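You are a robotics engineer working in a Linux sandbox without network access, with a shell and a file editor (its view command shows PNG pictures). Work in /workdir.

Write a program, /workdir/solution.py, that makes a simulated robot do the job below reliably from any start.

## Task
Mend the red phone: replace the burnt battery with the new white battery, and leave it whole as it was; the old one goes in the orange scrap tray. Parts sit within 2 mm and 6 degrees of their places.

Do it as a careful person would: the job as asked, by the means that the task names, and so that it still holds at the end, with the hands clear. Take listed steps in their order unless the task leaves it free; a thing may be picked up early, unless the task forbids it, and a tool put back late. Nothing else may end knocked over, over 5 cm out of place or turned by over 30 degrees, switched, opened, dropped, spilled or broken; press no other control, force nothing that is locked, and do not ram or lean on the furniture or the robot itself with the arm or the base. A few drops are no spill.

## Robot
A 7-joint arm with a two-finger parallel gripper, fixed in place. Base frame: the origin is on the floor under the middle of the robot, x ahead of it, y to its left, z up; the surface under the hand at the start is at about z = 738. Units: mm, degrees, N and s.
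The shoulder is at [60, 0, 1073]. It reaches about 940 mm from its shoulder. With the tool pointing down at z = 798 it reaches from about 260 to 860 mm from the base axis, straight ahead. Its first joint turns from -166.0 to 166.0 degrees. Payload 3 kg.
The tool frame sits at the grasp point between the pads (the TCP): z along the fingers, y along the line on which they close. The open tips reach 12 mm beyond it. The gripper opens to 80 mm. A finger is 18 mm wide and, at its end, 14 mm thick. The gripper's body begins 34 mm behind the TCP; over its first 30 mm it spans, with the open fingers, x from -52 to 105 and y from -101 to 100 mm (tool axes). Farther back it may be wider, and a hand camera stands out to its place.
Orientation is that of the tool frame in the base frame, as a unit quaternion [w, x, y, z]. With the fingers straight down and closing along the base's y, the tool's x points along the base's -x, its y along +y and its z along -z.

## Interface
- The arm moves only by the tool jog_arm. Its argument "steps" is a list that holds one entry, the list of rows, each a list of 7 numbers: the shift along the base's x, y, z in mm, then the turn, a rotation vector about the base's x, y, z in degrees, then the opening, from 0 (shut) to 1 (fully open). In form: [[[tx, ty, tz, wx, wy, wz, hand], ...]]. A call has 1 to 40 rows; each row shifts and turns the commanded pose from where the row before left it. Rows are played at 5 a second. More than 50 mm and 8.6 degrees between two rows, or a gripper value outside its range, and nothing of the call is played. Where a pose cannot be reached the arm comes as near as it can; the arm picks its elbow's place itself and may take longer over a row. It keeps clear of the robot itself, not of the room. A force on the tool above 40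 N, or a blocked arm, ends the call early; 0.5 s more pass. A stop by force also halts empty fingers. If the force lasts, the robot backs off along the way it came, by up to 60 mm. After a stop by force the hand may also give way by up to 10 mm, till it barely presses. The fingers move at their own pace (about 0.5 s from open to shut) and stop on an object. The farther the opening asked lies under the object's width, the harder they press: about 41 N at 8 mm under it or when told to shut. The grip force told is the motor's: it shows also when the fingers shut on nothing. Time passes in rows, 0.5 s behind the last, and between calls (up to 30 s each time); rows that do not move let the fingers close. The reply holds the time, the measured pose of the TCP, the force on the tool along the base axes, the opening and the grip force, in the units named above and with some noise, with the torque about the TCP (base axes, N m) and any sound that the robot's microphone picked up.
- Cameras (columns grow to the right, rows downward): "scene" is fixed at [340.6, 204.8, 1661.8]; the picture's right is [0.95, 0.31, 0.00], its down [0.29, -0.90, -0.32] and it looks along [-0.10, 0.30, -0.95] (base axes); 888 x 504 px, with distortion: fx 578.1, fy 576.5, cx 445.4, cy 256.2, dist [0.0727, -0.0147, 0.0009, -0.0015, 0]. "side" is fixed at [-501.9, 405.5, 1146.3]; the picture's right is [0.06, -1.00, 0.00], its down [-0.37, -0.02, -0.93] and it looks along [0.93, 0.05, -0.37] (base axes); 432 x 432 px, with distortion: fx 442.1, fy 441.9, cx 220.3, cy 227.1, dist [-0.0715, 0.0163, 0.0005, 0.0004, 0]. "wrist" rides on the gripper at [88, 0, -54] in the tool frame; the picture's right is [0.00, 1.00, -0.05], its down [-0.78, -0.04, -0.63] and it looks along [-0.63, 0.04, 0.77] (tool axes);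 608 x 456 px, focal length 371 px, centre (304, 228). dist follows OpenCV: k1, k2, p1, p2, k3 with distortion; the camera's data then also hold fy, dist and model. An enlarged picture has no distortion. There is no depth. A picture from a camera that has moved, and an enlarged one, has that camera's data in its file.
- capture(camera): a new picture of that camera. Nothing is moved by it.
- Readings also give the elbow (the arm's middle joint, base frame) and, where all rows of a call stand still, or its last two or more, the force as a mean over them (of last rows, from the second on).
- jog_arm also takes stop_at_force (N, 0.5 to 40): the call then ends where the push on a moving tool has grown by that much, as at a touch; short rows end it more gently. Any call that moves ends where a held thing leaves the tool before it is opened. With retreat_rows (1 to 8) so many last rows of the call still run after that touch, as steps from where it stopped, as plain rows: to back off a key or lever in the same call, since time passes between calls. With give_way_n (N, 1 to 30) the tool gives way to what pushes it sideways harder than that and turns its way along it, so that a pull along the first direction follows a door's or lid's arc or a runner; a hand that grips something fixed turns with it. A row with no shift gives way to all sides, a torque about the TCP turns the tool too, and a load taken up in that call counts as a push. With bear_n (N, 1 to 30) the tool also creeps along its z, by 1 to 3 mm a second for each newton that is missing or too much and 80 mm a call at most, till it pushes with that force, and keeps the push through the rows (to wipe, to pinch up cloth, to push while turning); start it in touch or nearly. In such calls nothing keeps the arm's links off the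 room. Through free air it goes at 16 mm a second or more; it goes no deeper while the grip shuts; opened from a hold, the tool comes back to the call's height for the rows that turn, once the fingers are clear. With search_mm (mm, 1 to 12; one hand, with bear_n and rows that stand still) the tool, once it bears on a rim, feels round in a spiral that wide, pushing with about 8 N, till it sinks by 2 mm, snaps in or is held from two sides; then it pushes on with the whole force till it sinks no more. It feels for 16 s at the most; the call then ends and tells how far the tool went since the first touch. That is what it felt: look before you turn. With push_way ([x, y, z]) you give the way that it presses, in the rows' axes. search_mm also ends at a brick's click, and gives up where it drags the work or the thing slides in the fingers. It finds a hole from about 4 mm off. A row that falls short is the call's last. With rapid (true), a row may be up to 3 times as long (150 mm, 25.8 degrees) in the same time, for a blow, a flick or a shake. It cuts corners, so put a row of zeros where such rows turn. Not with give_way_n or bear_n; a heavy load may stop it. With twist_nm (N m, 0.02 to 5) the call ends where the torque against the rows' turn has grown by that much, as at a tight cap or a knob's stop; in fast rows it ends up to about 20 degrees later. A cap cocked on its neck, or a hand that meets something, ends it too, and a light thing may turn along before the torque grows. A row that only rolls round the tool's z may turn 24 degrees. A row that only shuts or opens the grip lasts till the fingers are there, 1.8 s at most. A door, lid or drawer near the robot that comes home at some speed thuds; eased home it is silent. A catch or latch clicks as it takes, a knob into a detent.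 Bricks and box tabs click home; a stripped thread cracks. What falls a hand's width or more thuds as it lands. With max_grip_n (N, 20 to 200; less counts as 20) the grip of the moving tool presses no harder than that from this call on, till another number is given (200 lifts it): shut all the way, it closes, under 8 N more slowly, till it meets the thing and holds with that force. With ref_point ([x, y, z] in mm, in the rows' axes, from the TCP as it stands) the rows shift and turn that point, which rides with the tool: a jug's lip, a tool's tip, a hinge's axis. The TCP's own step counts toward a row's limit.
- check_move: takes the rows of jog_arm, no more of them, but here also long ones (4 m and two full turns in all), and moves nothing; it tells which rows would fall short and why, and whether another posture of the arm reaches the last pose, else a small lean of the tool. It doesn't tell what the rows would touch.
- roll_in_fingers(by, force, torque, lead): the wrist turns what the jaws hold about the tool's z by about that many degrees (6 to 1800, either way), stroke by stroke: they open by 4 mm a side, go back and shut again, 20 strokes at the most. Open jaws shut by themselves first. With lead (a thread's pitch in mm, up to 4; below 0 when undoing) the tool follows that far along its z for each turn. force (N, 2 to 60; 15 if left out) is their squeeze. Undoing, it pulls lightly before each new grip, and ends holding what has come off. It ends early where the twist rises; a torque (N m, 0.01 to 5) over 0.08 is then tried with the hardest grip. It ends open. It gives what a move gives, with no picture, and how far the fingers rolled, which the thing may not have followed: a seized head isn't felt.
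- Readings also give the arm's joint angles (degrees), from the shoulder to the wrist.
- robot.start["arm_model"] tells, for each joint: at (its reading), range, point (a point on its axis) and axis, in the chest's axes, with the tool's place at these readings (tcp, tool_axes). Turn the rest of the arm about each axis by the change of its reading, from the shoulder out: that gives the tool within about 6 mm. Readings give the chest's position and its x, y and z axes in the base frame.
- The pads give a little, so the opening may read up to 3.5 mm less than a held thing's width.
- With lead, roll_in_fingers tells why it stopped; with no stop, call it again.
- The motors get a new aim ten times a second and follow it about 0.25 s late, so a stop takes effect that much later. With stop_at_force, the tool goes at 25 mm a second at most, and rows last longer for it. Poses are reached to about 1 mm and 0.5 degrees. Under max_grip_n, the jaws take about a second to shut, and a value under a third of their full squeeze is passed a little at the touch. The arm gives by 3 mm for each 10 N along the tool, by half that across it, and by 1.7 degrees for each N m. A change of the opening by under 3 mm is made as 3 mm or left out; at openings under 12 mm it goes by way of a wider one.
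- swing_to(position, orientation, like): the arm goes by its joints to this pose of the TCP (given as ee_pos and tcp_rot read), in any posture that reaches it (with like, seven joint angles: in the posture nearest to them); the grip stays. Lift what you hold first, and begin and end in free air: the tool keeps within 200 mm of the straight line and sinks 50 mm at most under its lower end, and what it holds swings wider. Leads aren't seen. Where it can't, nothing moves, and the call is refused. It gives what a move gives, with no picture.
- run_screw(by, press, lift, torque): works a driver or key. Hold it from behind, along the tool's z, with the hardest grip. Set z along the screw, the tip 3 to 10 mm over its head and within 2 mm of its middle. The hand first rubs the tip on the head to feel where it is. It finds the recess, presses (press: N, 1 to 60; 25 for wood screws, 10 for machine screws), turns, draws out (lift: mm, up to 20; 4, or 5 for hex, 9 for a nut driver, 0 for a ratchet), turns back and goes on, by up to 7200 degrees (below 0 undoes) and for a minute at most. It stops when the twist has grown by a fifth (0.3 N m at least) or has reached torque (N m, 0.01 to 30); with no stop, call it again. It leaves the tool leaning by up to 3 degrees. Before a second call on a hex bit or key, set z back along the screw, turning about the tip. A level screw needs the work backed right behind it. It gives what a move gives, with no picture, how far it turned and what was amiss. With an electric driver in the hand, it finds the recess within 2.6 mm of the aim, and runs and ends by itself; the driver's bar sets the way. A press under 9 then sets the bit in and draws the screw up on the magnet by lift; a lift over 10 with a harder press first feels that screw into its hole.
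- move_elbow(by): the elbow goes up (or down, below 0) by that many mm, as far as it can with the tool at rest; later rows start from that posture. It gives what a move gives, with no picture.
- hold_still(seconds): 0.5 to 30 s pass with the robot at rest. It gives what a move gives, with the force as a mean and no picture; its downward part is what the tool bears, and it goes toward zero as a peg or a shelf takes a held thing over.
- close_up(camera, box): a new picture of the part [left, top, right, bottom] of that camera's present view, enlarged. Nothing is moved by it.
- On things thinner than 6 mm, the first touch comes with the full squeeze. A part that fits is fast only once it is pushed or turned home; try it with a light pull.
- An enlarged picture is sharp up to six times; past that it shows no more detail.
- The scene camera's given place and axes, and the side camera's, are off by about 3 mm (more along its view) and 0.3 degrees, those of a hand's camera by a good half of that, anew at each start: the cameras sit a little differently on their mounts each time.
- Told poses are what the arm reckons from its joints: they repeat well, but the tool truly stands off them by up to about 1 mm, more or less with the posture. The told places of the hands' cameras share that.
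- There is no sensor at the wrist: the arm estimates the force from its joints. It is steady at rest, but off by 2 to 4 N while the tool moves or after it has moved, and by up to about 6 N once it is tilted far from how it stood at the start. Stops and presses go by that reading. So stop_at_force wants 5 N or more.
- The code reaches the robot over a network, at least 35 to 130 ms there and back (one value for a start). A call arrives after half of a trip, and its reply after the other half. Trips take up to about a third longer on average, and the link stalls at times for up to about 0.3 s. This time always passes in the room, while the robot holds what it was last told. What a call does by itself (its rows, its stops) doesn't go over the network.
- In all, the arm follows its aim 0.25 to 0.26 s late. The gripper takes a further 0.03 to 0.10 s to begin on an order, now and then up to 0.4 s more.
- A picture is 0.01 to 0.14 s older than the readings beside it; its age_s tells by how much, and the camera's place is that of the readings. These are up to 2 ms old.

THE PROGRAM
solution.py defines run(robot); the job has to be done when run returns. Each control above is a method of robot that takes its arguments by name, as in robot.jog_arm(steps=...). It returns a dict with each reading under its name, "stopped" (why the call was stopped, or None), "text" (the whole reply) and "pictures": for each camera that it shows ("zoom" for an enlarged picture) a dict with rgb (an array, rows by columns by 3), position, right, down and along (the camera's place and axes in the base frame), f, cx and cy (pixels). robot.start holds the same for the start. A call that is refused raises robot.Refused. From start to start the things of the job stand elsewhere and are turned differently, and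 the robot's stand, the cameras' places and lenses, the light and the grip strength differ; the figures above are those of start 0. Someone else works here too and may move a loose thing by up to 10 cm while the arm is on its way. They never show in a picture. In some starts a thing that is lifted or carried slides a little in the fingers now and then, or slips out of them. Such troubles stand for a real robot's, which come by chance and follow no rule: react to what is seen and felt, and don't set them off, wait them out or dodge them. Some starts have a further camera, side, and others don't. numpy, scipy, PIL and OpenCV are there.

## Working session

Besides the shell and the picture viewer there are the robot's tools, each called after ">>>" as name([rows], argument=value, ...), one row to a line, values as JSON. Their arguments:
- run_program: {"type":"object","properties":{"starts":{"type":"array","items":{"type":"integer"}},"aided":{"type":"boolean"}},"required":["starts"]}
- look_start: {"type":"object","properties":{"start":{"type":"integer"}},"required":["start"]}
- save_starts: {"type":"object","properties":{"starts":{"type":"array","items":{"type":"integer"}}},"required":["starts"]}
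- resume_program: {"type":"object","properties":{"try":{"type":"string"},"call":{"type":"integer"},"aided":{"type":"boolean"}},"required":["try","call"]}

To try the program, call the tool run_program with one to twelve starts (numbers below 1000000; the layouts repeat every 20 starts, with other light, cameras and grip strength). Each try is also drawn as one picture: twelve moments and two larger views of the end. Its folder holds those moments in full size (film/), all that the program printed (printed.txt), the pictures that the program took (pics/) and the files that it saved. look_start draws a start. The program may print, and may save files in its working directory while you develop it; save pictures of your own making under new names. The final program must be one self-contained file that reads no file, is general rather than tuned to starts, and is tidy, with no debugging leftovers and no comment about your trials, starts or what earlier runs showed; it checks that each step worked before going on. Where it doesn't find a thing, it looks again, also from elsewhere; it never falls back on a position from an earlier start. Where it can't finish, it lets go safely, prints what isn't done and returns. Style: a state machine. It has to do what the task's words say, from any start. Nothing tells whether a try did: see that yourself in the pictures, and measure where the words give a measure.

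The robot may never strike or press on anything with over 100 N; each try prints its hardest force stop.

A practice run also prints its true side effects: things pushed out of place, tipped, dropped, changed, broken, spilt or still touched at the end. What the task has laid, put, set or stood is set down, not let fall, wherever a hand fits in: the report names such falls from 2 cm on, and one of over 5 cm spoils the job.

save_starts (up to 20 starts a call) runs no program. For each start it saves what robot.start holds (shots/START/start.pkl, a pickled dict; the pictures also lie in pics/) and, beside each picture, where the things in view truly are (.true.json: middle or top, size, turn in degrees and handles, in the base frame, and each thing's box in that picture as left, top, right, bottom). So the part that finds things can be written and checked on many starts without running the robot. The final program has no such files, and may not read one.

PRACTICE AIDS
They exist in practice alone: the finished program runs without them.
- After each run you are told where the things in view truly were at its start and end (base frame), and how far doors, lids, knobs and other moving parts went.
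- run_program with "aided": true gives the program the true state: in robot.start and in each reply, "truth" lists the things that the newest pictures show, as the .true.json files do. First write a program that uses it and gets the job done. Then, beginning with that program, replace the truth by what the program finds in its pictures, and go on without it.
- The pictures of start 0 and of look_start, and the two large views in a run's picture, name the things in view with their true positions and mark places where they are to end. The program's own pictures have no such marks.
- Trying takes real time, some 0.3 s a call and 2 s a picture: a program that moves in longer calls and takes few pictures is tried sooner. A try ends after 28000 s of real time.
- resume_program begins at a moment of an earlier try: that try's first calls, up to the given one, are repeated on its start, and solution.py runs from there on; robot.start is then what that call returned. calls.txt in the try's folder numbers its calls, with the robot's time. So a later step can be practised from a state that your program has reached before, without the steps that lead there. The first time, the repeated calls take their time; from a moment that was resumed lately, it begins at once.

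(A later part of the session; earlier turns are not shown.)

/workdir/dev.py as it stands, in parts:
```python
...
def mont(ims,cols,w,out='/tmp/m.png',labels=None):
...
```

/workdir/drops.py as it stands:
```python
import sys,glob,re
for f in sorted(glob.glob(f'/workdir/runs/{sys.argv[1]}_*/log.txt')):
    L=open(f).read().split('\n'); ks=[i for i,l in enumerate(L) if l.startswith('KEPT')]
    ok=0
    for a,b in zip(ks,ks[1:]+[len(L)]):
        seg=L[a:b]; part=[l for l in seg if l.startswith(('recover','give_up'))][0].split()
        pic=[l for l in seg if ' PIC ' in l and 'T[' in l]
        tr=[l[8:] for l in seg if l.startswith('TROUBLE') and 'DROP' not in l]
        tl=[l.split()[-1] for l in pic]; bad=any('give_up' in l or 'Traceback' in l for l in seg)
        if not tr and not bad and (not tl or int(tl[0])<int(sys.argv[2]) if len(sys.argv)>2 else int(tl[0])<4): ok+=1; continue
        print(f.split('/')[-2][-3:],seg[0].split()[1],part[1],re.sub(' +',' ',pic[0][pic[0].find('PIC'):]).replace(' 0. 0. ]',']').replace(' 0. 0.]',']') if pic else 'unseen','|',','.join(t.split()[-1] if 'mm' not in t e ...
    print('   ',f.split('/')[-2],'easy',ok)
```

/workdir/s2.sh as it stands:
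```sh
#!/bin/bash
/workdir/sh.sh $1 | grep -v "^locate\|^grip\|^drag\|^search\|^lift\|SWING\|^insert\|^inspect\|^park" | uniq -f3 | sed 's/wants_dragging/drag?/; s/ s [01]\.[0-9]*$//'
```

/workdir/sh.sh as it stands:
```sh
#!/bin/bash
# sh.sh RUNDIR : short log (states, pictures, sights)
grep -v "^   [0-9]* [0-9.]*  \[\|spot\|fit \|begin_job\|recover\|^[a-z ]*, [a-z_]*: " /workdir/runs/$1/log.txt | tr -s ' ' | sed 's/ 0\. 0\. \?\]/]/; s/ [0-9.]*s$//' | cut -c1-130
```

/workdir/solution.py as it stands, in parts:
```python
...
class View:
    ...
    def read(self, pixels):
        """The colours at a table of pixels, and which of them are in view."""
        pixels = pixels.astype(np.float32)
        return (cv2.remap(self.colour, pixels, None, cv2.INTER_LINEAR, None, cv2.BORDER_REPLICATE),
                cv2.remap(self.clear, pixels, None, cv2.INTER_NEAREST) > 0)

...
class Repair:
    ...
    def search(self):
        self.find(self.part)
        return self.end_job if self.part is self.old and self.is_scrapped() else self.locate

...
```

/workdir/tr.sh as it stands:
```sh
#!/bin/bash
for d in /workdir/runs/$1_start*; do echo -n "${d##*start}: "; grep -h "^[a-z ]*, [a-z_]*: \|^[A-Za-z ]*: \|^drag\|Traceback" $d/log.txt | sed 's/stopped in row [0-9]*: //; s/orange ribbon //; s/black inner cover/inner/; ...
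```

```bash
cd /workdir; cp -r src src_v3; cat > snaps.py <<'E'
import glob,re,sys
for f in sorted(glob.glob(f'runs/{sys.argv[1]}*/log.txt')):
    st='';out=[]
    for l in open(f):
        if re.match(r'[a-z_]+ [a-z ]+$',l): st=l.split()[0][:2]+'.'+l.split()[1][:2]
        m=re.search(r' J[-0-9,]+ ([a-z, ]*?) (stopped|$)',l.rstrip('\n'))
        if m and m.group(1).strip(): out.append(st+':'+m.group(1).strip())
    print(f[14:-8],' '.join(out))
E
python3 snaps.py 044; cat src/[a-y]*.py > solution.py; python3 -m py_compile solution.py; awk 'length>100{print FILENAME": "FNR}' solution.py
```

```text
1 li.re:pop li.bl:pop li.or:pop pr.or:snap pr.bl:snap pr.re:snap
144 li.re:pop li.bl:pop li.or:pop pr.or:snap pr.bl:snap pr.re:snap
145 li.re:pop li.bl:pop li.or:pop pr.or:snap pr.bl:snap pr.re:snap
146 li.re:pop li.bl:pop li.or:pop pr.or:snap pr.bl:snap pr.re:snap
147 li.re:pop li.bl:pop li.or:pop pr.or:snap pr.bl:snap pr.re:snap
148 li.re:pop li.bl:pop li.or:pop pr.or:snap pr.bl:snap pr.re:snap
149 li.re:pop li.bl:pop li.or:pop pr.or:snap pr.bl:snap pr.re:snap
150 li.re:pop li.bl:pop li.or:pop pr.or:snap pr.bl:snap pr.re:snap
151 li.re:pop li.bl:pop li.or:pop pr.or:snap pr.bl:snap pr.re:snap
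152 li.re:pop li.bl:pop li.or:pop pr.or:snap pr.bl:snap pr.re:snap
153 li.re:pop li.bl:pop li.or:pop pr.or:snap pr.bl:snap pr.re:snap
56 li.re:pop li.bl:pop li.or:pop pr.or:snap pr.bl:snap pr.re:snap
```

>>> run_program(starts=[154,155,156,157,158,159,160,161,162,163])

```text
start 154: the program ran to its end; ended at 482 s after 286 calls; force stops 0; side effects: none; picture: runs/045_start154/film.png
truly, at the start (base frame, mm): white battery middle [75.0, 598.0, 754.0], turned -38.0 degrees; red back cover middle [283.0, 528.0, 770.0], turned -45.0 degrees; scrap top [426.0, 402.0, 745.0], turned -44.0 degrees; orange scrap tray middle [426.0, 402.0, 755.0], turned -44.0 degrees
truly, at the end (base frame, mm): white battery middle [285.0, 526.0, 768.0], turned -45.0 degrees; red back cover middle [283.0, 528.0, 770.0], turned -45.0 degrees; burnt battery middle [428.0, 403.0, 747.0], turned -88.0 degrees; scrap top [426.0, 402.0, 745.0], turned -44.0 degrees; green parts mat middle [122.0, 640.0, 746.0], turned -43.0 degrees; orange scrap tray middle [426.0, 402.0, 755.0], turned -44.0 degrees; leaflet middle [480.0, 736.0, 865.0], turned -46.0 degrees
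white battery, insert: stopped in row 7: the held thing left the tool
The battery is replaced and the phone is whole.

start 155: the program ran to its end; ended at 463 s after 267 calls; force stops 0; side effects: none; picture: runs/045_start155/film.png
truly, at the start (base frame, mm): white battery middle [54.0, 667.0, 754.0], turned -49.0 degrees; red back cover middle [290.0, 565.0, 768.0], turned -46.0 degrees; scrap top [452.0, 478.0, 745.0], turned -34.0 degrees; orange scrap tray middle [452.0, 478.0, 755.0], turned -34.0 degrees; leaflet middle [535.0, 723.0, 872.0], turned -48.0 degrees
truly, at the end (base frame, mm): white battery middle [292.0, 563.0, 767.0], turned -46.0 degrees; red back cover middle [290.0, 565.0, 768.0], turned -46.0 degrees; burnt battery middle [451.0, 480.0, 747.0], turned -79.0 degrees; scrap top [452.0, 478.0, 745.0], turned -34.0 degrees; orange scrap tray middle [452.0, 478.0, 755.0], turned -34.0 degrees; green parts mat middle [111.0, 703.0, 746.0], turned -59.0 degrees; leaflet middle [535.0, 723.0, 872.0], turned -48.0 degrees
The battery is replaced and the phone is whole.

start 156: the program ran to its end; ended at 452 s after 275 calls; force stops 0; side effects: none; picture: runs/045_start156/film.png
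truly, at the start (base frame, mm): white battery middle [70.0, 533.0, 750.0], turned -11.0 degrees; red back cover middle [238.0, 477.0, 765.0], turned -45.0 degrees; scrap top [281.0, 300.0, 741.0], turned -4.0 degrees; green parts mat middle [108.0, 590.0, 742.0], turned -32.0 degrees; orange scrap tray middle [281.0, 300.0, 753.0], turned -4.0 degrees; gold aerial block middle [-37.0, 750.0, 749.0], turned -45.0 degrees; leaflet middle [437.0, 701.0, 868.0], turned -56.0 degrees; narrow blue board middle [0.0, 814.0, 749.0], turned -45.0 degrees; red buzzer motor middle [-161.0, 681.0, 749.0], turned -45.0 degrees; square shield can middle [-81.0, 794.0, 748.0], turned -45.0 degrees; blue parts mat middle [-108.0, 771.0, 742.0], turned -45.0 degrees
truly, at the end (base frame, mm): white battery middle [240.0, 475.0, 763.0], turned -45.0 degrees; red back cover middle [238.0, 477.0, 765.0], turned -45.0 degrees; burnt battery middle [279.0, 308.0, 743.0], turned -49.0 degrees; scrap top [281.0, 300.0, 741.0], turned -4.0 degrees; orange scrap tray middle [281.0, 300.0, 753.0], turned -4.0 degrees; green parts mat middle [108.0, 590.0, 742.0], turned -32.0 degrees; leaflet middle [437.0, 701.0, 868.0], turned -56.0 degrees
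The battery is replaced and the phone is whole.

start 157: the program ran to its end; ended at 478 s after 279 calls; force stops 0; side effects: none; picture: runs/045_start157/film.png
truly, at the start (base frame, mm): white battery middle [43.0, 597.0, 750.0], turned 164.0 degrees; red back cover middle [264.0, 503.0, 765.0], turned -46.0 degrees; scrap top [376.0, 357.0, 741.0], turned -56.0 degrees; orange scrap tray middle [376.0, 357.0, 751.0], turned -56.0 degrees; leaflet middle [483.0, 663.0, 865.0], turned -48.0 degrees
truly, at the end (base frame, mm): white battery middle [267.0, 501.0, 764.0], turned -46.0 degrees; red back cover middle [264.0, 503.0, 765.0], turned -46.0 degrees; burnt battery middle [401.0, 349.0, 743.0], turned -10.0 degrees; scrap top [376.0, 357.0, 741.0], turned -56.0 degrees; orange scrap tray middle [376.0, 357.0, 751.0], turned -56.0 degrees; green parts mat middle [85.0, 636.0, 742.0], turned -48.0 degrees; leaflet middle [483.0, 663.0, 865.0], turned -48.0 degrees
orange ribbon link, grip: a finger landed on something
burnt battery, scrap: stopped in row 9: the held thing left the tool
The battery is replaced and the phone is whole.

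start 158: the program ran to its end; ended at 611 s after 382 calls; force stops 0; side effects: none; picture: runs/045_start158/film.png
truly, at the start (base frame, mm): white battery middle [218.0, 646.0, 752.0], turned 110.0 degrees; red back cover middle [397.0, 521.0, 768.0], turned -49.0 degrees; scrap top [543.0, 388.0, 743.0], turned -51.0 degrees
truly, at the end (base frame, mm): white battery middle [399.0, 518.0, 767.0], turned -49.0 degrees; red back cover middle [397.0, 521.0, 768.0], turned -49.0 degrees; burnt battery middle [540.0, 388.0, 745.0], turned -6.0 degrees; scrap top [543.0, 388.0, 743.0], turned -51.0 degrees; orange scrap tray middle [543.0, 388.0, 753.0], turned -51.0 degrees; green parts mat middle [257.0, 699.0, 744.0], turned -39.0 degrees; leaflet middle [652.0, 679.0, 868.0], turned -41.0 degrees
orange ribbon link, press: it stands 1.1 mm proud
orange ribbon link, press: it stands 0.7 mm proud
The battery is replaced and the phone is whole.

start 159: the program ran to its end; ended at 509 s after 309 calls; force stops 0; side effects: none; picture: runs/045_start159/film.png
truly, at the start (base frame, mm): white battery middle [67.0, 584.0, 758.0], turned -13.0 degrees; red back cover middle [234.0, 539.0, 774.0], turned -38.0 degrees; scrap top [361.0, 415.0, 749.0], turned -41.0 degrees; orange scrap tray middle [361.0, 415.0, 759.0], turned -41.0 degrees
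truly, at the end (base frame, mm): white battery middle [237.0, 537.0, 773.0], turned -38.0 degrees; red back cover middle [234.0, 539.0, 774.0], turned -38.0 degrees; burnt battery middle [360.0, 416.0, 751.0], turned 4.0 degrees; scrap top [361.0, 415.0, 749.0], turned -41.0 degrees; green parts mat middle [87.0, 647.0, 750.0], turned -19.0 degrees; orange scrap tray middle [361.0, 415.0, 759.0], turned -41.0 degrees; leaflet middle [439.0, 722.0, 871.0], turned -38.0 degrees
white battery, insert: stopped in row 5: the held thing left the tool
white battery, lift: stopped in row 6: the held thing left the tool
The battery is replaced and the phone is whole.

start 160: the program ran to its end; ended at 515 s after 298 calls; force stops 0; side effects: none; picture: runs/045_start160/film.png
truly, at the start (base frame, mm): white battery middle [88.0, 589.0, 751.0], turned 123.0 degrees; red back cover middle [272.0, 558.0, 766.0], turned -39.0 degrees; scrap top [388.0, 396.0, 742.0], turned -40.0 degrees; orange scrap tray middle [388.0, 396.0, 752.0], turned -40.0 degrees; leaflet middle [472.0, 769.0, 867.0], turned -29.0 degrees; green parts mat middle [130.0, 639.0, 743.0], turned -40.0 degrees
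truly, at the end (base frame, mm): white battery middle [274.0, 556.0, 765.0], turned -38.0 degrees; red back cover middle [272.0, 558.0, 766.0], turned -39.0 degrees; burnt battery middle [387.0, 396.0, 744.0], turned 6.0 degrees; scrap top [388.0, 396.0, 742.0], turned -40.0 degrees; green parts mat middle [130.0, 639.0, 743.0], turned -40.0 degrees; orange scrap tray middle [388.0, 396.0, 752.0], turned -40.0 degrees; leaflet middle [472.0, 769.0, 867.0], turned -29.0 degrees
black inner cover, park: stopped in row 11: the held thing left the tool
The battery is replaced and the phone is whole.

start 161: the program ran to its end; ended at 460 s after 275 calls; force stops 0; side effects: none; picture: runs/045_start161/film.png
truly, at the start (base frame, mm): white battery middle [55.0, 666.0, 752.0], turned -36.0 degrees; red back cover middle [245.0, 630.0, 767.0], turned -38.0 degrees; scrap top [389.0, 516.0, 742.0], turned -39.0 degrees; orange scrap tray middle [389.0, 516.0, 754.0], turned -39.0 degrees
truly, at the end (base frame, mm): white battery middle [247.0, 629.0, 766.0], turned -38.0 degrees; red back cover middle [245.0, 630.0, 767.0], turned -38.0 degrees; burnt battery middle [383.0, 515.0, 745.0], turned 6.0 degrees; scrap top [389.0, 516.0, 743.0], turned -39.0 degrees; green parts mat middle [78.0, 724.0, 744.0], turned -26.0 degrees; orange scrap tray middle [389.0, 516.0, 754.0], turned -39.0 degrees; leaflet middle [463.0, 856.0, 863.0], turned -42.0 degrees
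The battery is replaced and the phone is whole.

start 162: the program ran to its end; ended at 465 s after 277 calls; force stops 0; side effects: none; picture: runs/045_start162/film.png
truly, at the start (base frame, mm): white battery middle [527.0, 360.0, 758.0], turned 69.0 degrees; red back cover middle [608.0, 164.0, 774.0], turned -90.0 degrees; scrap top [494.0, 36.0, 749.0], turned -87.0 degrees; red buzzer motor middle [546.0, 557.0, 760.0], turned -83.0 degrees; green parts mat middle [592.0, 348.0, 751.0], turned -100.0 degrees; white headphone jack middle [538.0, 629.0, 760.0], turned -83.0 degrees; camera module middle [609.0, 550.0, 760.0], turned -83.0 degrees; orange flex link middle [599.0, 636.0, 758.0], turned -83.0 degrees; gold aerial block middle [677.0, 536.0, 759.0], turned -83.0 degrees; blue parts mat middle [637.0, 592.0, 751.0], turned -83.0 degrees; square shield can middle [670.0, 593.0, 758.0], turned -83.0 degrees
truly, at the end (base frame, mm): white battery middle [608.0, 161.0, 772.0], turned -89.0 degrees; red back cover middle [608.0, 164.0, 774.0], turned -90.0 degrees; burnt battery middle [497.0, 34.0, 751.0], turned -132.0 degrees; scrap top [494.0, 36.0, 749.0], turned -87.0 degrees; orange scrap tray middle [494.0, 36.0, 760.0], turned -87.0 degrees; green parts mat middle [592.0, 348.0, 751.0], turned -100.0 degrees; leaflet middle [874.0, 141.0, 871.0], turned -87.0 degrees
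The battery is replaced and the phone is whole.

start 163: the program ran to its end; ended at 487 s after 285 calls; force stops 0; side effects: none; picture: runs/045_start163/film.png
truly, at the start (base frame, mm): white battery middle [130.0, 670.0, 758.0], turned -59.0 degrees; red back cover middle [327.0, 518.0, 774.0], turned -51.0 degrees; scrap top [458.0, 383.0, 749.0], turned -51.0 degrees; green parts mat middle [183.0, 698.0, 750.0], turned -60.0 degrees; orange scrap tray middle [458.0, 383.0, 760.0], turned -51.0 degrees
truly, at the end (base frame, mm): white battery middle [329.0, 516.0, 773.0], turned -51.0 degrees; red back cover middle [327.0, 518.0, 774.0], turned -51.0 degrees; burnt battery middle [459.0, 385.0, 752.0], turned -96.0 degrees; scrap top [457.0, 383.0, 749.0], turned -51.0 degrees; orange scrap tray middle [457.0, 383.0, 760.0], turned -51.0 degrees; green parts mat middle [183.0, 697.0, 750.0], turned -60.0 degrees; leaflet middle [551.0, 671.0, 872.0], turned -53.0 degrees
The battery is replaced and the phone is whole.
```

```bash
cd /workdir && cp solution.py solution_045_ok.py; ls runs/045_start158 runs/045_start158/pics | head -20 | tr '\n' ' '; cat > ends.py <<'E'
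from dev import *
R=open('/tmp/run').read().strip(); ims=[];lab=[]
for d in sorted(glob.glob(f'runs/{R}_start*')):
    p=sorted(glob.glob(d+'/pics/*wrist.png'))[-1]; ims.append(cv2.imread(p)[40:340]); lab.append(d.split('start')[1])
mont(ims,3,480,labels=lab)
E
echo 045 > /tmp/run; python3 -c "exec(open('ends.py').read())"
```

```text
runs/045_start158: calls.txt film film.png pics printed.txt solution.py  runs/045_start158/pics: 000_scene.json 000_scene.png 000_side.json 000_side.png 000_wrist.json 000_wrist.png 001_scene.json 001_scene.png 002_wrist.json 002_wrist.png 006_wrist.json 
```

View /tmp/m.png

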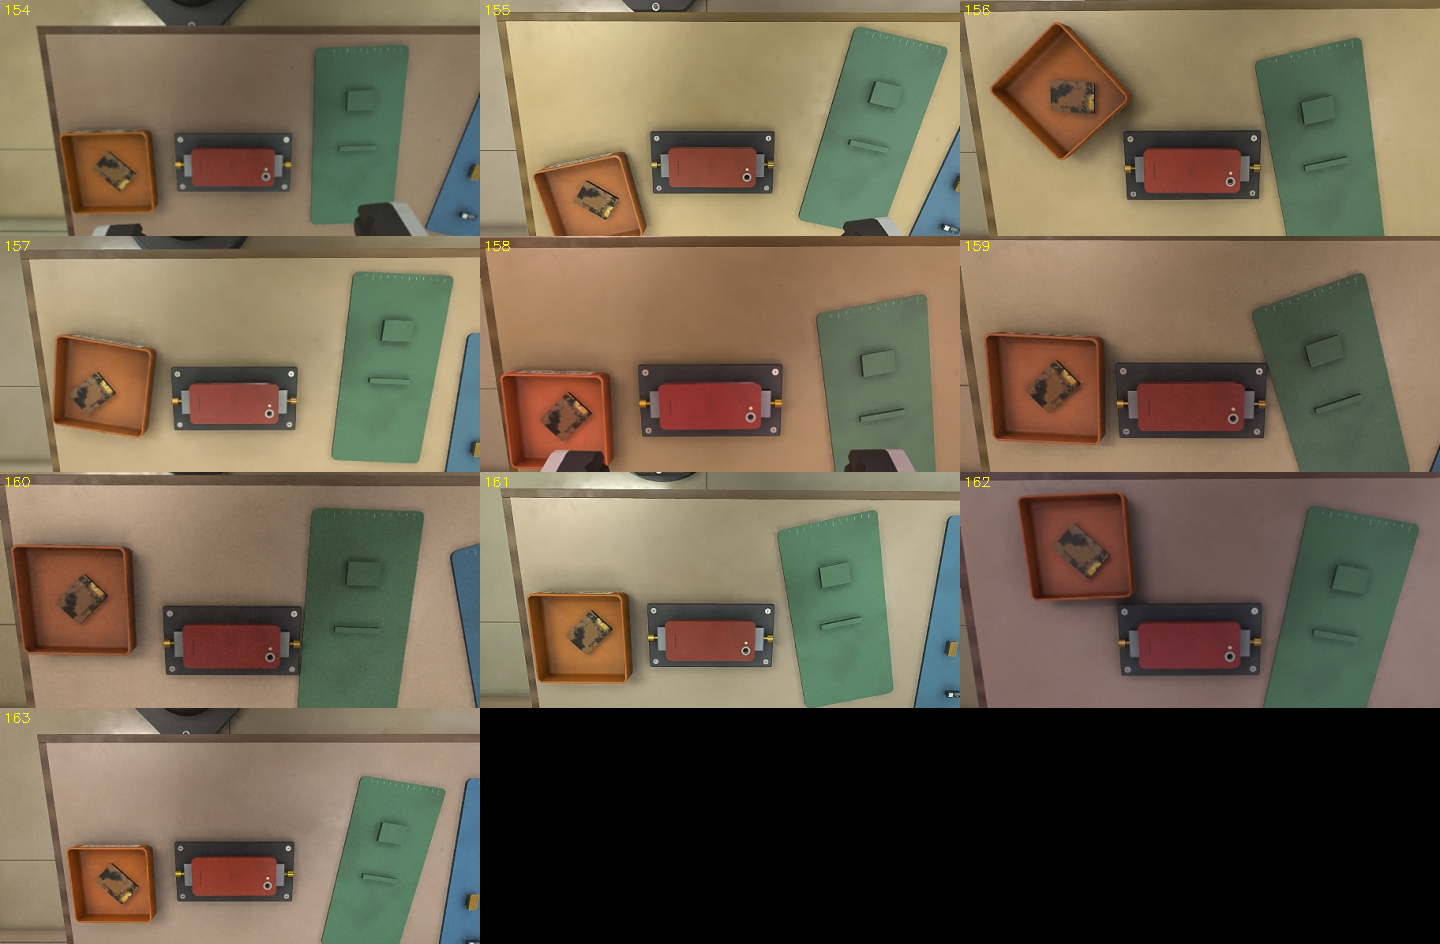

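View /workdir/runs/045_start158/film.png

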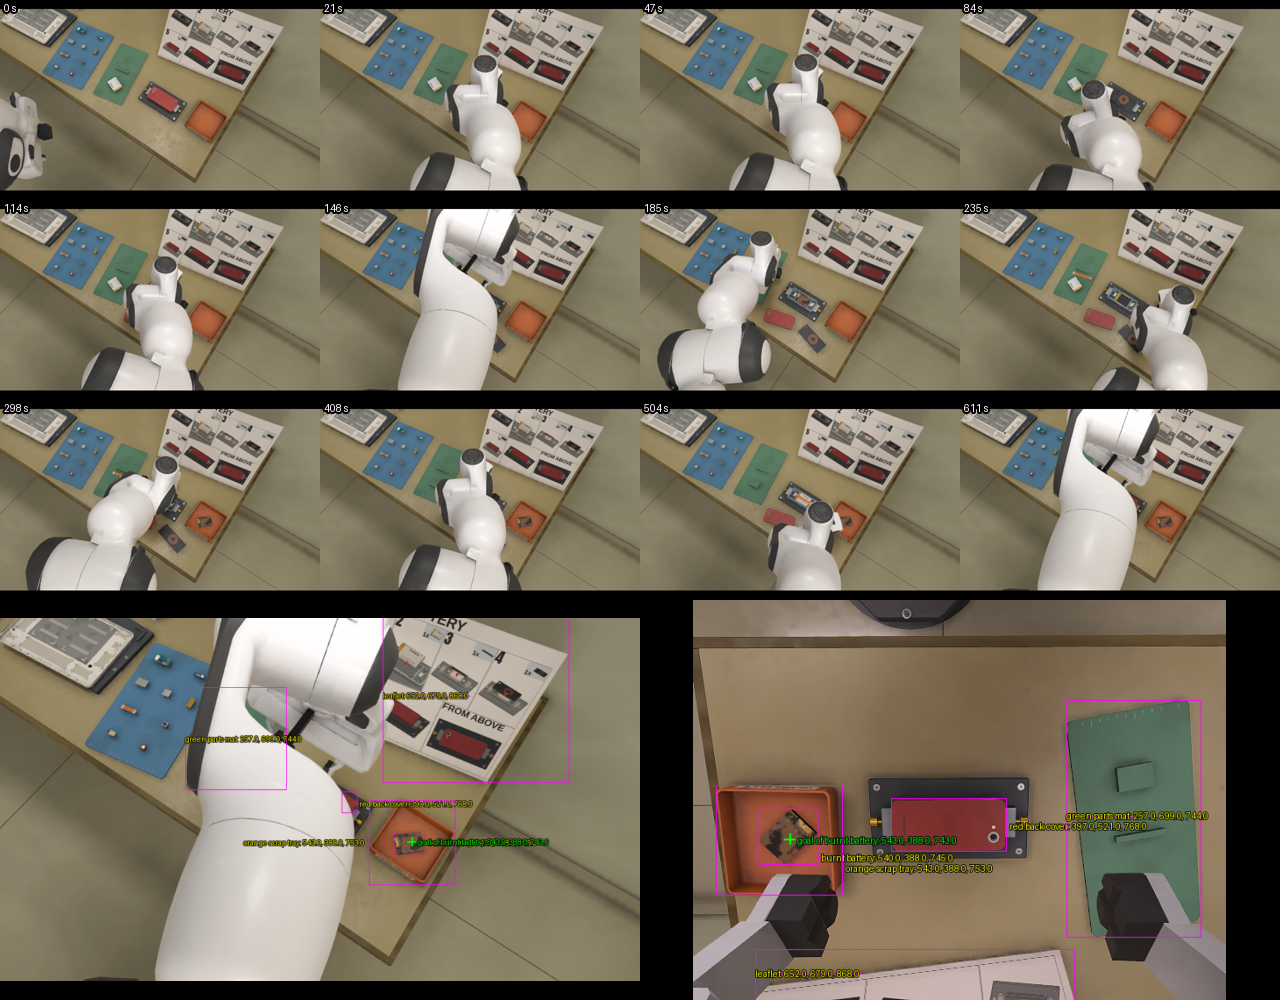

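```bash
cd /workdir && sed -i 's/^DROPS=.*/DROPS=1.0/' src/z_debug.py && cat src/*.py > solution.py
```

```text
(no output)
```

>>> run_program(starts=[164,165,166,167,168,169,170,171], aided=true)

```text
start 164: the program ran to its end; ended at 1027 s after 539 calls; force stops 1, the hardest at 40 N; side effects: none; picture: runs/046_start164/film.png
truly, at the start (base frame, mm): white battery middle [77.0, 614.0, 757.0], turned -55.0 degrees; red back cover middle [292.0, 556.0, 772.0], turned -43.0 degrees; scrap top [371.0, 373.0, 748.0], turned -53.0 degrees; orange scrap tray middle [371.0, 373.0, 760.0], turned -53.0 degrees; green parts mat middle [123.0, 651.0, 749.0], turned -54.0 degrees
truly, at the end (base frame, mm): white battery middle [294.0, 554.0, 771.0], turned -43.0 degrees; red back cover middle [292.0, 556.0, 772.0], turned -43.0 degrees; burnt battery middle [365.0, 374.0, 750.0], turned -8.0 degrees; scrap top [371.0, 373.0, 748.0], turned -53.0 degrees; green parts mat middle [121.0, 650.0, 749.0], turned -54.0 degrees; orange scrap tray middle [371.0, 373.0, 760.0], turned -53.0 degrees; leaflet middle [465.0, 780.0, 874.0], turned -43.0 degrees
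left 0

start 165: the program ran to its end; ended at 849 s after 453 calls; force stops 0; side effects: none; picture: runs/046_start165/film.png
truly, at the start (base frame, mm): white battery middle [100.0, 650.0, 757.0], turned -26.0 degrees; red back cover middle [307.0, 580.0, 773.0], turned -44.0 degrees; scrap top [463.0, 475.0, 747.0], turned -22.0 degrees; orange scrap tray middle [463.0, 475.0, 758.0], turned -22.0 degrees
truly, at the end (base frame, mm): white battery middle [309.0, 578.0, 771.0], turned -44.0 degrees; red back cover middle [307.0, 580.0, 773.0], turned -44.0 degrees; burnt battery middle [463.0, 476.0, 750.0], turned -67.0 degrees; scrap top [463.0, 475.0, 747.0], turned -22.0 degrees; green parts mat middle [138.0, 699.0, 749.0], turned -36.0 degrees; orange scrap tray middle [463.0, 475.0, 758.0], turned -22.0 degrees; leaflet middle [552.0, 779.0, 874.0], turned -37.0 degrees
left 0

start 166: the program ran to its end; ended at 810 s after 441 calls; force stops 0; side effects: none; picture: runs/046_start166/film.png
truly, at the start (base frame, mm): white battery middle [166.0, 556.0, 751.0], turned 160.0 degrees; red back cover middle [327.0, 487.0, 766.0], turned -49.0 degrees; scrap top [361.0, 312.0, 741.0], turned -12.0 degrees; orange scrap tray middle [361.0, 312.0, 752.0], turned -12.0 degrees
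truly, at the end (base frame, mm): white battery middle [329.0, 485.0, 764.0], turned -48.0 degrees; red back cover middle [327.0, 487.0, 766.0], turned -48.0 degrees; burnt battery middle [364.0, 317.0, 744.0], turned -58.0 degrees; scrap top [365.0, 315.0, 741.0], turned -13.0 degrees; orange scrap tray middle [365.0, 315.0, 752.0], turned -13.0 degrees; green parts mat middle [201.0, 605.0, 743.0], turned -33.0 degrees; leaflet middle [492.0, 710.0, 862.0], turned -45.0 degrees
left 0

start 167: the program ran to its end; ended at 885 s after 511 calls; force stops 0; side effects: none; picture: runs/046_start167/film.png
truly, at the start (base frame, mm): white battery middle [129.0, 590.0, 747.0], turned -65.0 degrees; red back cover middle [323.0, 462.0, 763.0], turned -47.0 degrees; scrap top [387.0, 272.0, 738.0], turned -50.0 degrees; green parts mat middle [175.0, 635.0, 739.0], turned -48.0 degrees; gold aerial block middle [83.0, 794.0, 746.0], turned -45.0 degrees; blue parts mat middle [17.0, 811.0, 739.0], turned -45.0 degrees; square shield can middle [44.0, 834.0, 746.0], turned -45.0 degrees
truly, at the end (base frame, mm): white battery middle [325.0, 460.0, 762.0], turned -47.0 degrees; red back cover middle [323.0, 462.0, 763.0], turned -47.0 degrees; burnt battery middle [390.0, 306.0, 741.0], turned -12.0 degrees; scrap top [387.0, 272.0, 738.0], turned -50.0 degrees; orange scrap tray middle [387.0, 272.0, 750.0], turned -50.0 degrees; green parts mat middle [175.0, 635.0, 739.0], turned -48.0 degrees; leaflet middle [569.0, 636.0, 866.0], turned -44.0 degrees
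left 0

start 168: the program ran to its end; ended at 891 s after 488 calls; force stops 0; side effects: none; picture: runs/046_start168/film.png
truly, at the start (base frame, mm): white battery middle [109.0, 723.0, 749.0], turned 119.0 degrees; red back cover middle [330.0, 628.0, 764.0], turned -45.0 degrees; scrap top [375.0, 415.0, 740.0], turned -42.0 degrees; orange scrap tray middle [375.0, 415.0, 752.0], turned -42.0 degrees
truly, at the end (base frame, mm): white battery middle [332.0, 626.0, 763.0], turned -46.0 degrees; red back cover middle [330.0, 628.0, 764.0], turned -45.0 degrees; burnt battery middle [377.0, 395.0, 742.0], turned -87.0 degrees; scrap top [375.0, 415.0, 740.0], turned -42.0 degrees; orange scrap tray middle [375.0, 415.0, 752.0], turned -42.0 degrees; green parts mat middle [169.0, 759.0, 741.0], turned -57.0 degrees; leaflet middle [520.0, 857.0, 859.0], turned -41.0 degrees
left 0

start 169: the program ran to its end; ended at 798 s after 359 calls; force stops 0; side effects: none; picture: runs/046_start169/film.png
truly, at the start (base frame, mm): white battery middle [132.0, 714.0, 751.0], turned 125.0 degrees; red back cover middle [296.0, 638.0, 768.0], turned -44.0 degrees; scrap top [434.0, 524.0, 742.0], turned -37.0 degrees
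truly, at the end (base frame, mm): white battery middle [294.0, 531.0, 740.0], turned -45.0 degrees; orange ribbon link middle [168.0, 681.0, 743.0], turned 46.0 degrees; black inner cover middle [331.0, 444.0, 742.0], turned -59.0 degrees; red back cover middle [212.0, 540.0, 743.0], turned -55.0 degrees; burnt battery middle [408.0, 528.0, 744.0], turned -35.0 degrees; scrap top [434.0, 524.0, 742.0], turned -37.0 degrees; orange scrap tray middle [434.0, 524.0, 753.0], turned -37.0 degrees; green parts mat middle [169.0, 768.0, 743.0], turned -31.0 degrees; leaflet middle [500.0, 824.0, 869.0], turned -43.0 degrees; gold aerial block middle [57.0, 889.0, 750.0], turned -36.0 degrees; camera module middle [1.0, 848.0, 751.0], turned -36.0 degrees
left 4

start 170: the program ran to its end; ended at 1205 s after 534 calls; force stops 0; side effects: none; picture: runs/046_start170/film.png
truly, at the start (base frame, mm): white battery middle [116.0, 532.0, 750.0], turned 117.0 degrees; red back cover middle [292.0, 443.0, 767.0], turned -52.0 degrees; scrap top [397.0, 318.0, 741.0], turned -62.0 degrees; red buzzer motor middle [-20.0, 708.0, 750.0], turned -66.0 degrees; green parts mat middle [162.0, 569.0, 742.0], turned -53.0 degrees; camera module middle [41.0, 719.0, 750.0], turned -66.0 degrees
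truly, at the end (base frame, mm): white battery middle [294.0, 441.0, 765.0], turned -52.0 degrees; red back cover middle [292.0, 443.0, 767.0], turned -51.0 degrees; burnt battery middle [399.0, 323.0, 743.0], turned -22.0 degrees; scrap top [407.0, 304.0, 741.0], turned -60.0 degrees; green parts mat middle [162.0, 570.0, 742.0], turned -53.0 degrees; orange scrap tray middle [407.0, 304.0, 751.0], turned -60.0 degrees; leaflet middle [496.0, 654.0, 861.0], turned -52.0 degrees
left 0

start 171: the program ran to its end; ended at 811 s after 450 calls; force stops 0; side effects: none; picture: runs/046_start171/film.png
truly, at the start (base frame, mm): white battery middle [86.0, 682.0, 750.0], turned 120.0 degrees; red back cover middle [310.0, 549.0, 765.0], turned -51.0 degrees; scrap top [424.0, 415.0, 741.0], turned -66.0 degrees; orange scrap tray middle [424.0, 415.0, 751.0], turned -66.0 degrees; green parts mat middle [137.0, 729.0, 742.0], turned -45.0 degrees
truly, at the end (base frame, mm): white battery middle [312.0, 547.0, 764.0], turned -51.0 degrees; red back cover middle [310.0, 549.0, 765.0], turned -51.0 degrees; burnt battery middle [415.0, 429.0, 743.0], turned -40.0 degrees; scrap top [424.0, 415.0, 741.0], turned -66.0 degrees; orange scrap tray middle [424.0, 415.0, 751.0], turned -66.0 degrees; green parts mat middle [137.0, 729.0, 742.0], turned -45.0 degrees; leaflet middle [541.0, 733.0, 867.0], turned -43.0 degrees
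left 0
```

```bash
cd /workdir && python3 drops.py 046 60 | cut -c1-200
```

```text
164 181 burnt PIC 34 T[103.4 -59.5 21.6][-7.3] tilt 90  | was,was 
164 330 orange PIC 69 T[ 4.6 -48.7 -16.4][160.7] tilt 20  | stop) 
    046_start164 easy 6
    046_start165 easy 8
166 133 orange PIC 26 T[-21.5 -3.4 -1.1][10.7] tilt 3  | something 
    046_start166 easy 7
167 260 orange PIC 48 T[-191. -4.9 -28.3][2.] tilt 2  | mm 
167 428 red PIC 70 T[ -41. -110.3 -14.3][58.] tilt 4  | mm 
    046_start167 easy 6
168 366 black PIC 64 T[-0.1 -0. 4.2][53.] tilt 0  | reach,reach,reach,reach 
    046_start168 easy 7
169 87 black PIC 18 T[123.4 -87.5 -16.7][-35.9] tilt 5  | something 
169 223 white PIC 44 T[-29.6 -57.4 -15.7][1.1] tilt 20  | something,something,something,something,something,something,something FAIL
    046_start169 easy 3
170 86 black PIC 18 T[ -9. -49. 11.3][80.8] tilt 20  | was 
170 196 burnt PIC 39 T[81.8 13.1 10.3][-15.2] tilt 39  | was,was,was 
170 433 red PIC 90 T[ 20.1 -54.1 22.3][-49.2] tilt 21  | was,was 
    046_start170 easy 6
    046_start171 easy 8
```

```bash
cd /workdir && cat src/[a-y]*.py > solution.py && cmp solution.py solution_045_ok.py && wc -l src/*.py && ls && ./s2.sh 046_start169 | tail -80
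```

```text
  160 src/a_geom.py
  220 src/b_arm.py
   61 src/c_view.py
   69 src/d_fit.py
  200 src/e_things.py
  193 src/f_eyes.py
  584 src/g_job.py
  103 src/z_debug.py
 1590 total
Q2.pkl
__pycache__
dev.py
drops.py
e1.py
ed.py
ends.py
lg.sh
lib0.py
mont.py
panda.py
pics
res.sh
route.py
runs
s2.sh
sh.sh
shots
snaps.py
solution.py
solution_045_ok.py
src
src_v1
src_v2
src_v3
start0
t.py
t2.py
tr.sh
 sight link 0.84 [-39.2 -8.4 -3.7][13.4 -4. 0.6]
 drag? False [-78.4 -17.7 -6.5][-166.6 4. 0. ] open 21.9 slant 0.0 depth 4.3 cost 33
 164 PIC 34 T[-39.4 -8.5 15.3][12.1] tilt 4 
 check_hold [-39.9 0.6 4.3][178.9 0.7 0.2] True
 169 PIC 35 T[-121.5 -58.8 18.3][90.1] tilt 0 
 check_hold [-40. 0.5 4.7][179. 1.1 0.1] True
 lay orange ribbon link -0.1
 180 PIC 36 T[ 2.5 0. -4.7][0.1] tilt 0 
feel_seat burnt battery
 192 PIC 38 T[ 2.5 0. 11.3][0.1] tilt 0 
 check_hold [ 0.3 -0.1 3.8][-179.9 0.2 0.1] True
scrap burnt battery
DROP burnt battery 0.6
TROUBLE TEST DROP
 200 PIC 39 T[156.6 -1. -25.7][9.1] tilt 0 
 202 PIC 40 T[-171. -59.4 -19.7][169.1] tilt 0 
 sight battery 0.92 [-170.7 -59.7 -19.6][169.1 -0.1 -0.2]
 drag? False [-170.7 -59.7 -19.6][169.1] open 49.5 slant 0.0 depth 5.7 cost 171
 218 PIC 43 T[-171. -59.4 -3.7][169.1] tilt 0 
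 check_hold [-0.7 -0.1 4.4][-0.1 1.4 0.4] True
DROP white battery 0.76
TROUBLE TEST DROP
 226 PIC 44 T[-29.6 -57.4 -15.7][1.1] tilt 20 
 sight battery 0.89 [-28.7 -58.9 -22.8][ 0.3 -0.4 20. ]
 drag? True [-28.7 -58.9 -22.8][-179.7 0. -18. ] open 49.5 slant 0.7 depth -11.4 cost 834
 way_out [ 84.6 -24.1 0. ]
 238 PIC 47 T[ 45.7 -80.6 -29.7][0.1] tilt 0 
 sight battery 0.75 [ 46.4 -80.9 -29.6][-0.6 -0.1 -0.4]
 drag? False [ 46.4 -80.9 -29.6][179.4] open 49.5 slant 0.0 depth -5.7 cost 936
TROUBLE a finger landed on something
 248 PIC 49 T[ 45.7 -80.6 -29.7][-0.9] tilt 0 
 sight battery 0.72 [ 46.2 -80.9 -29.7][-0.7 0. -0.4]
 drag? True [ 35.8 -80.8 -29.7][179.3] open 49.5 slant 0.0 depth -5.8 cost 970
 way_out [15.5 3.9 0. ]
 257 PIC 51 T[ 60.6 -77.3 -29.7][-0.9] tilt 0 
 sight battery 0.77 [ 61.2 -77.2 -29.6][-0.8 -0.1 -0.6]
 drag? False [ 61.2 -77.2 -29.6][179.2] open 49.5 slant 0.0 depth -5.7 cost 883
TROUBLE the hand met something
 266 PIC 53 T[ 60.6 -77.3 -29.7][-0.9] tilt 0 
 sight battery 0.79 [ 61.2 -77.2 -29.8][-0.7 -0.1 0.4]
 drag? True [ 81.9 -77.5 -29.8][-0.7] open 49.5 slant 0.0 depth -5.9 cost 921
 way_out [16. -0.3 0. ]
 276 PIC 55 T[ 75.5 -76.8 -29.7][-0.9] tilt 0 
 sight battery 0.80 [ 75.9 -76.4 -30. ][-0.8 0.1 -0.2]
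 drag? False [ 75.9 -76.4 -30. ][179.2] open 49.5 slant 0.0 depth -6.1 cost 788
TROUBLE a finger landed on something
 288 PIC 57 T[ 75.5 -76.8 -29.7][-0.9] tilt 0 
 sight battery 0.82 [ 76. -76.5 -29.8][-0.9 -0.4 0.4]
 drag? True [ 86.4 -76.7 -29.8][-0.9] open 49.5 slant 0.0 depth -5.9 cost 853
 way_out [-16. 0.3 0. ]
 297 PIC 59 T[ 59.2 -75.8 -29.7][-0.9] tilt 0 
 sight battery 0.79 [ 60.3 -76.1 -29.8][-0.9 -0.1 -0.3]
 drag? False [ 60.3 -76.1 -29.8][179.1] open 49.5 slant 0.0 depth -5.9 cost 910
TROUBLE a finger landed on something
 307 PIC 61 T[ 59.2 -75.8 -29.7][-0.9] tilt 0 
 sight battery 0.76 [ 60.2 -75.8 -30. ][-0.8 -0.3 0.7]
 drag? True [ 80.9 -76.1 -30. ][-0.8] open 49.5 slant 0.0 depth -6.1 cost 932
 way_out [16. -0.3 0. ]
 316 PIC 63 T[ 74.1 -75.4 -29.7][-0.9] tilt 0 
 sight battery 0.79 [ 74.7 -75.8 -29.6][-1. -0.2 -0.3]
 drag? False [ 74.7 -75.8 -29.6][179.] open 49.5 slant 0.0 depth -5.7 cost 799
TROUBLE a finger landed on something
 326 PIC 65 T[ 74.1 -75.4 -29.7][-0.9] tilt 0 
 sight battery 0.82 [ 74.4 -75.9 -29.7][-0.9 -0.3 0.3]
 drag? True [ 95.1 -76.2 -29.7][-0.9] open 49.5 slant 0.0 depth -5.8 cost 852
 way_out [-16. 0.3 0. ]
 335 PIC 67 T[ 59.3 -74.4 -29.7][-0.9] tilt 0 
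 sight battery 0.77 [ 59.8 -74.5 -30. ][-0.9 0.1 -0.1]
 drag? False [ 59.8 -74.5 -30. ][179.1] open 49.5 slant 0.0 depth -6.1 cost 894
TROUBLE the hand met something
 343 PIC 69 T[ 59.3 -74.4 -29.7][-0.9] tilt 0 
 sight battery 0.81 [ 59.6 -74.5 -29.5][-0.9 -0. 0.4]
 drag? True [ 49.2 -74.3 -29.5][179.1] open 49.5 slant 0.0 depth -5.6 cost 955
 way_out [15.4 -4.4 0. ]
 352 PIC 71 T[ 72.6 -78.2 -29.7][-0.9] tilt 0 
 sight battery 0.80 [ 74. -78.4 -29.6][-1. -0.3 -0.3]
 drag? False [ 74. -78.4 -29.6][179.] open 49.5 slant 0.0 depth -5.7 cost 777
TROUBLE the hand met something
give_up white battery
Not done: insert the white battery, insert the orange ribbon link, insert the black inner cover, insert the red back cover
```

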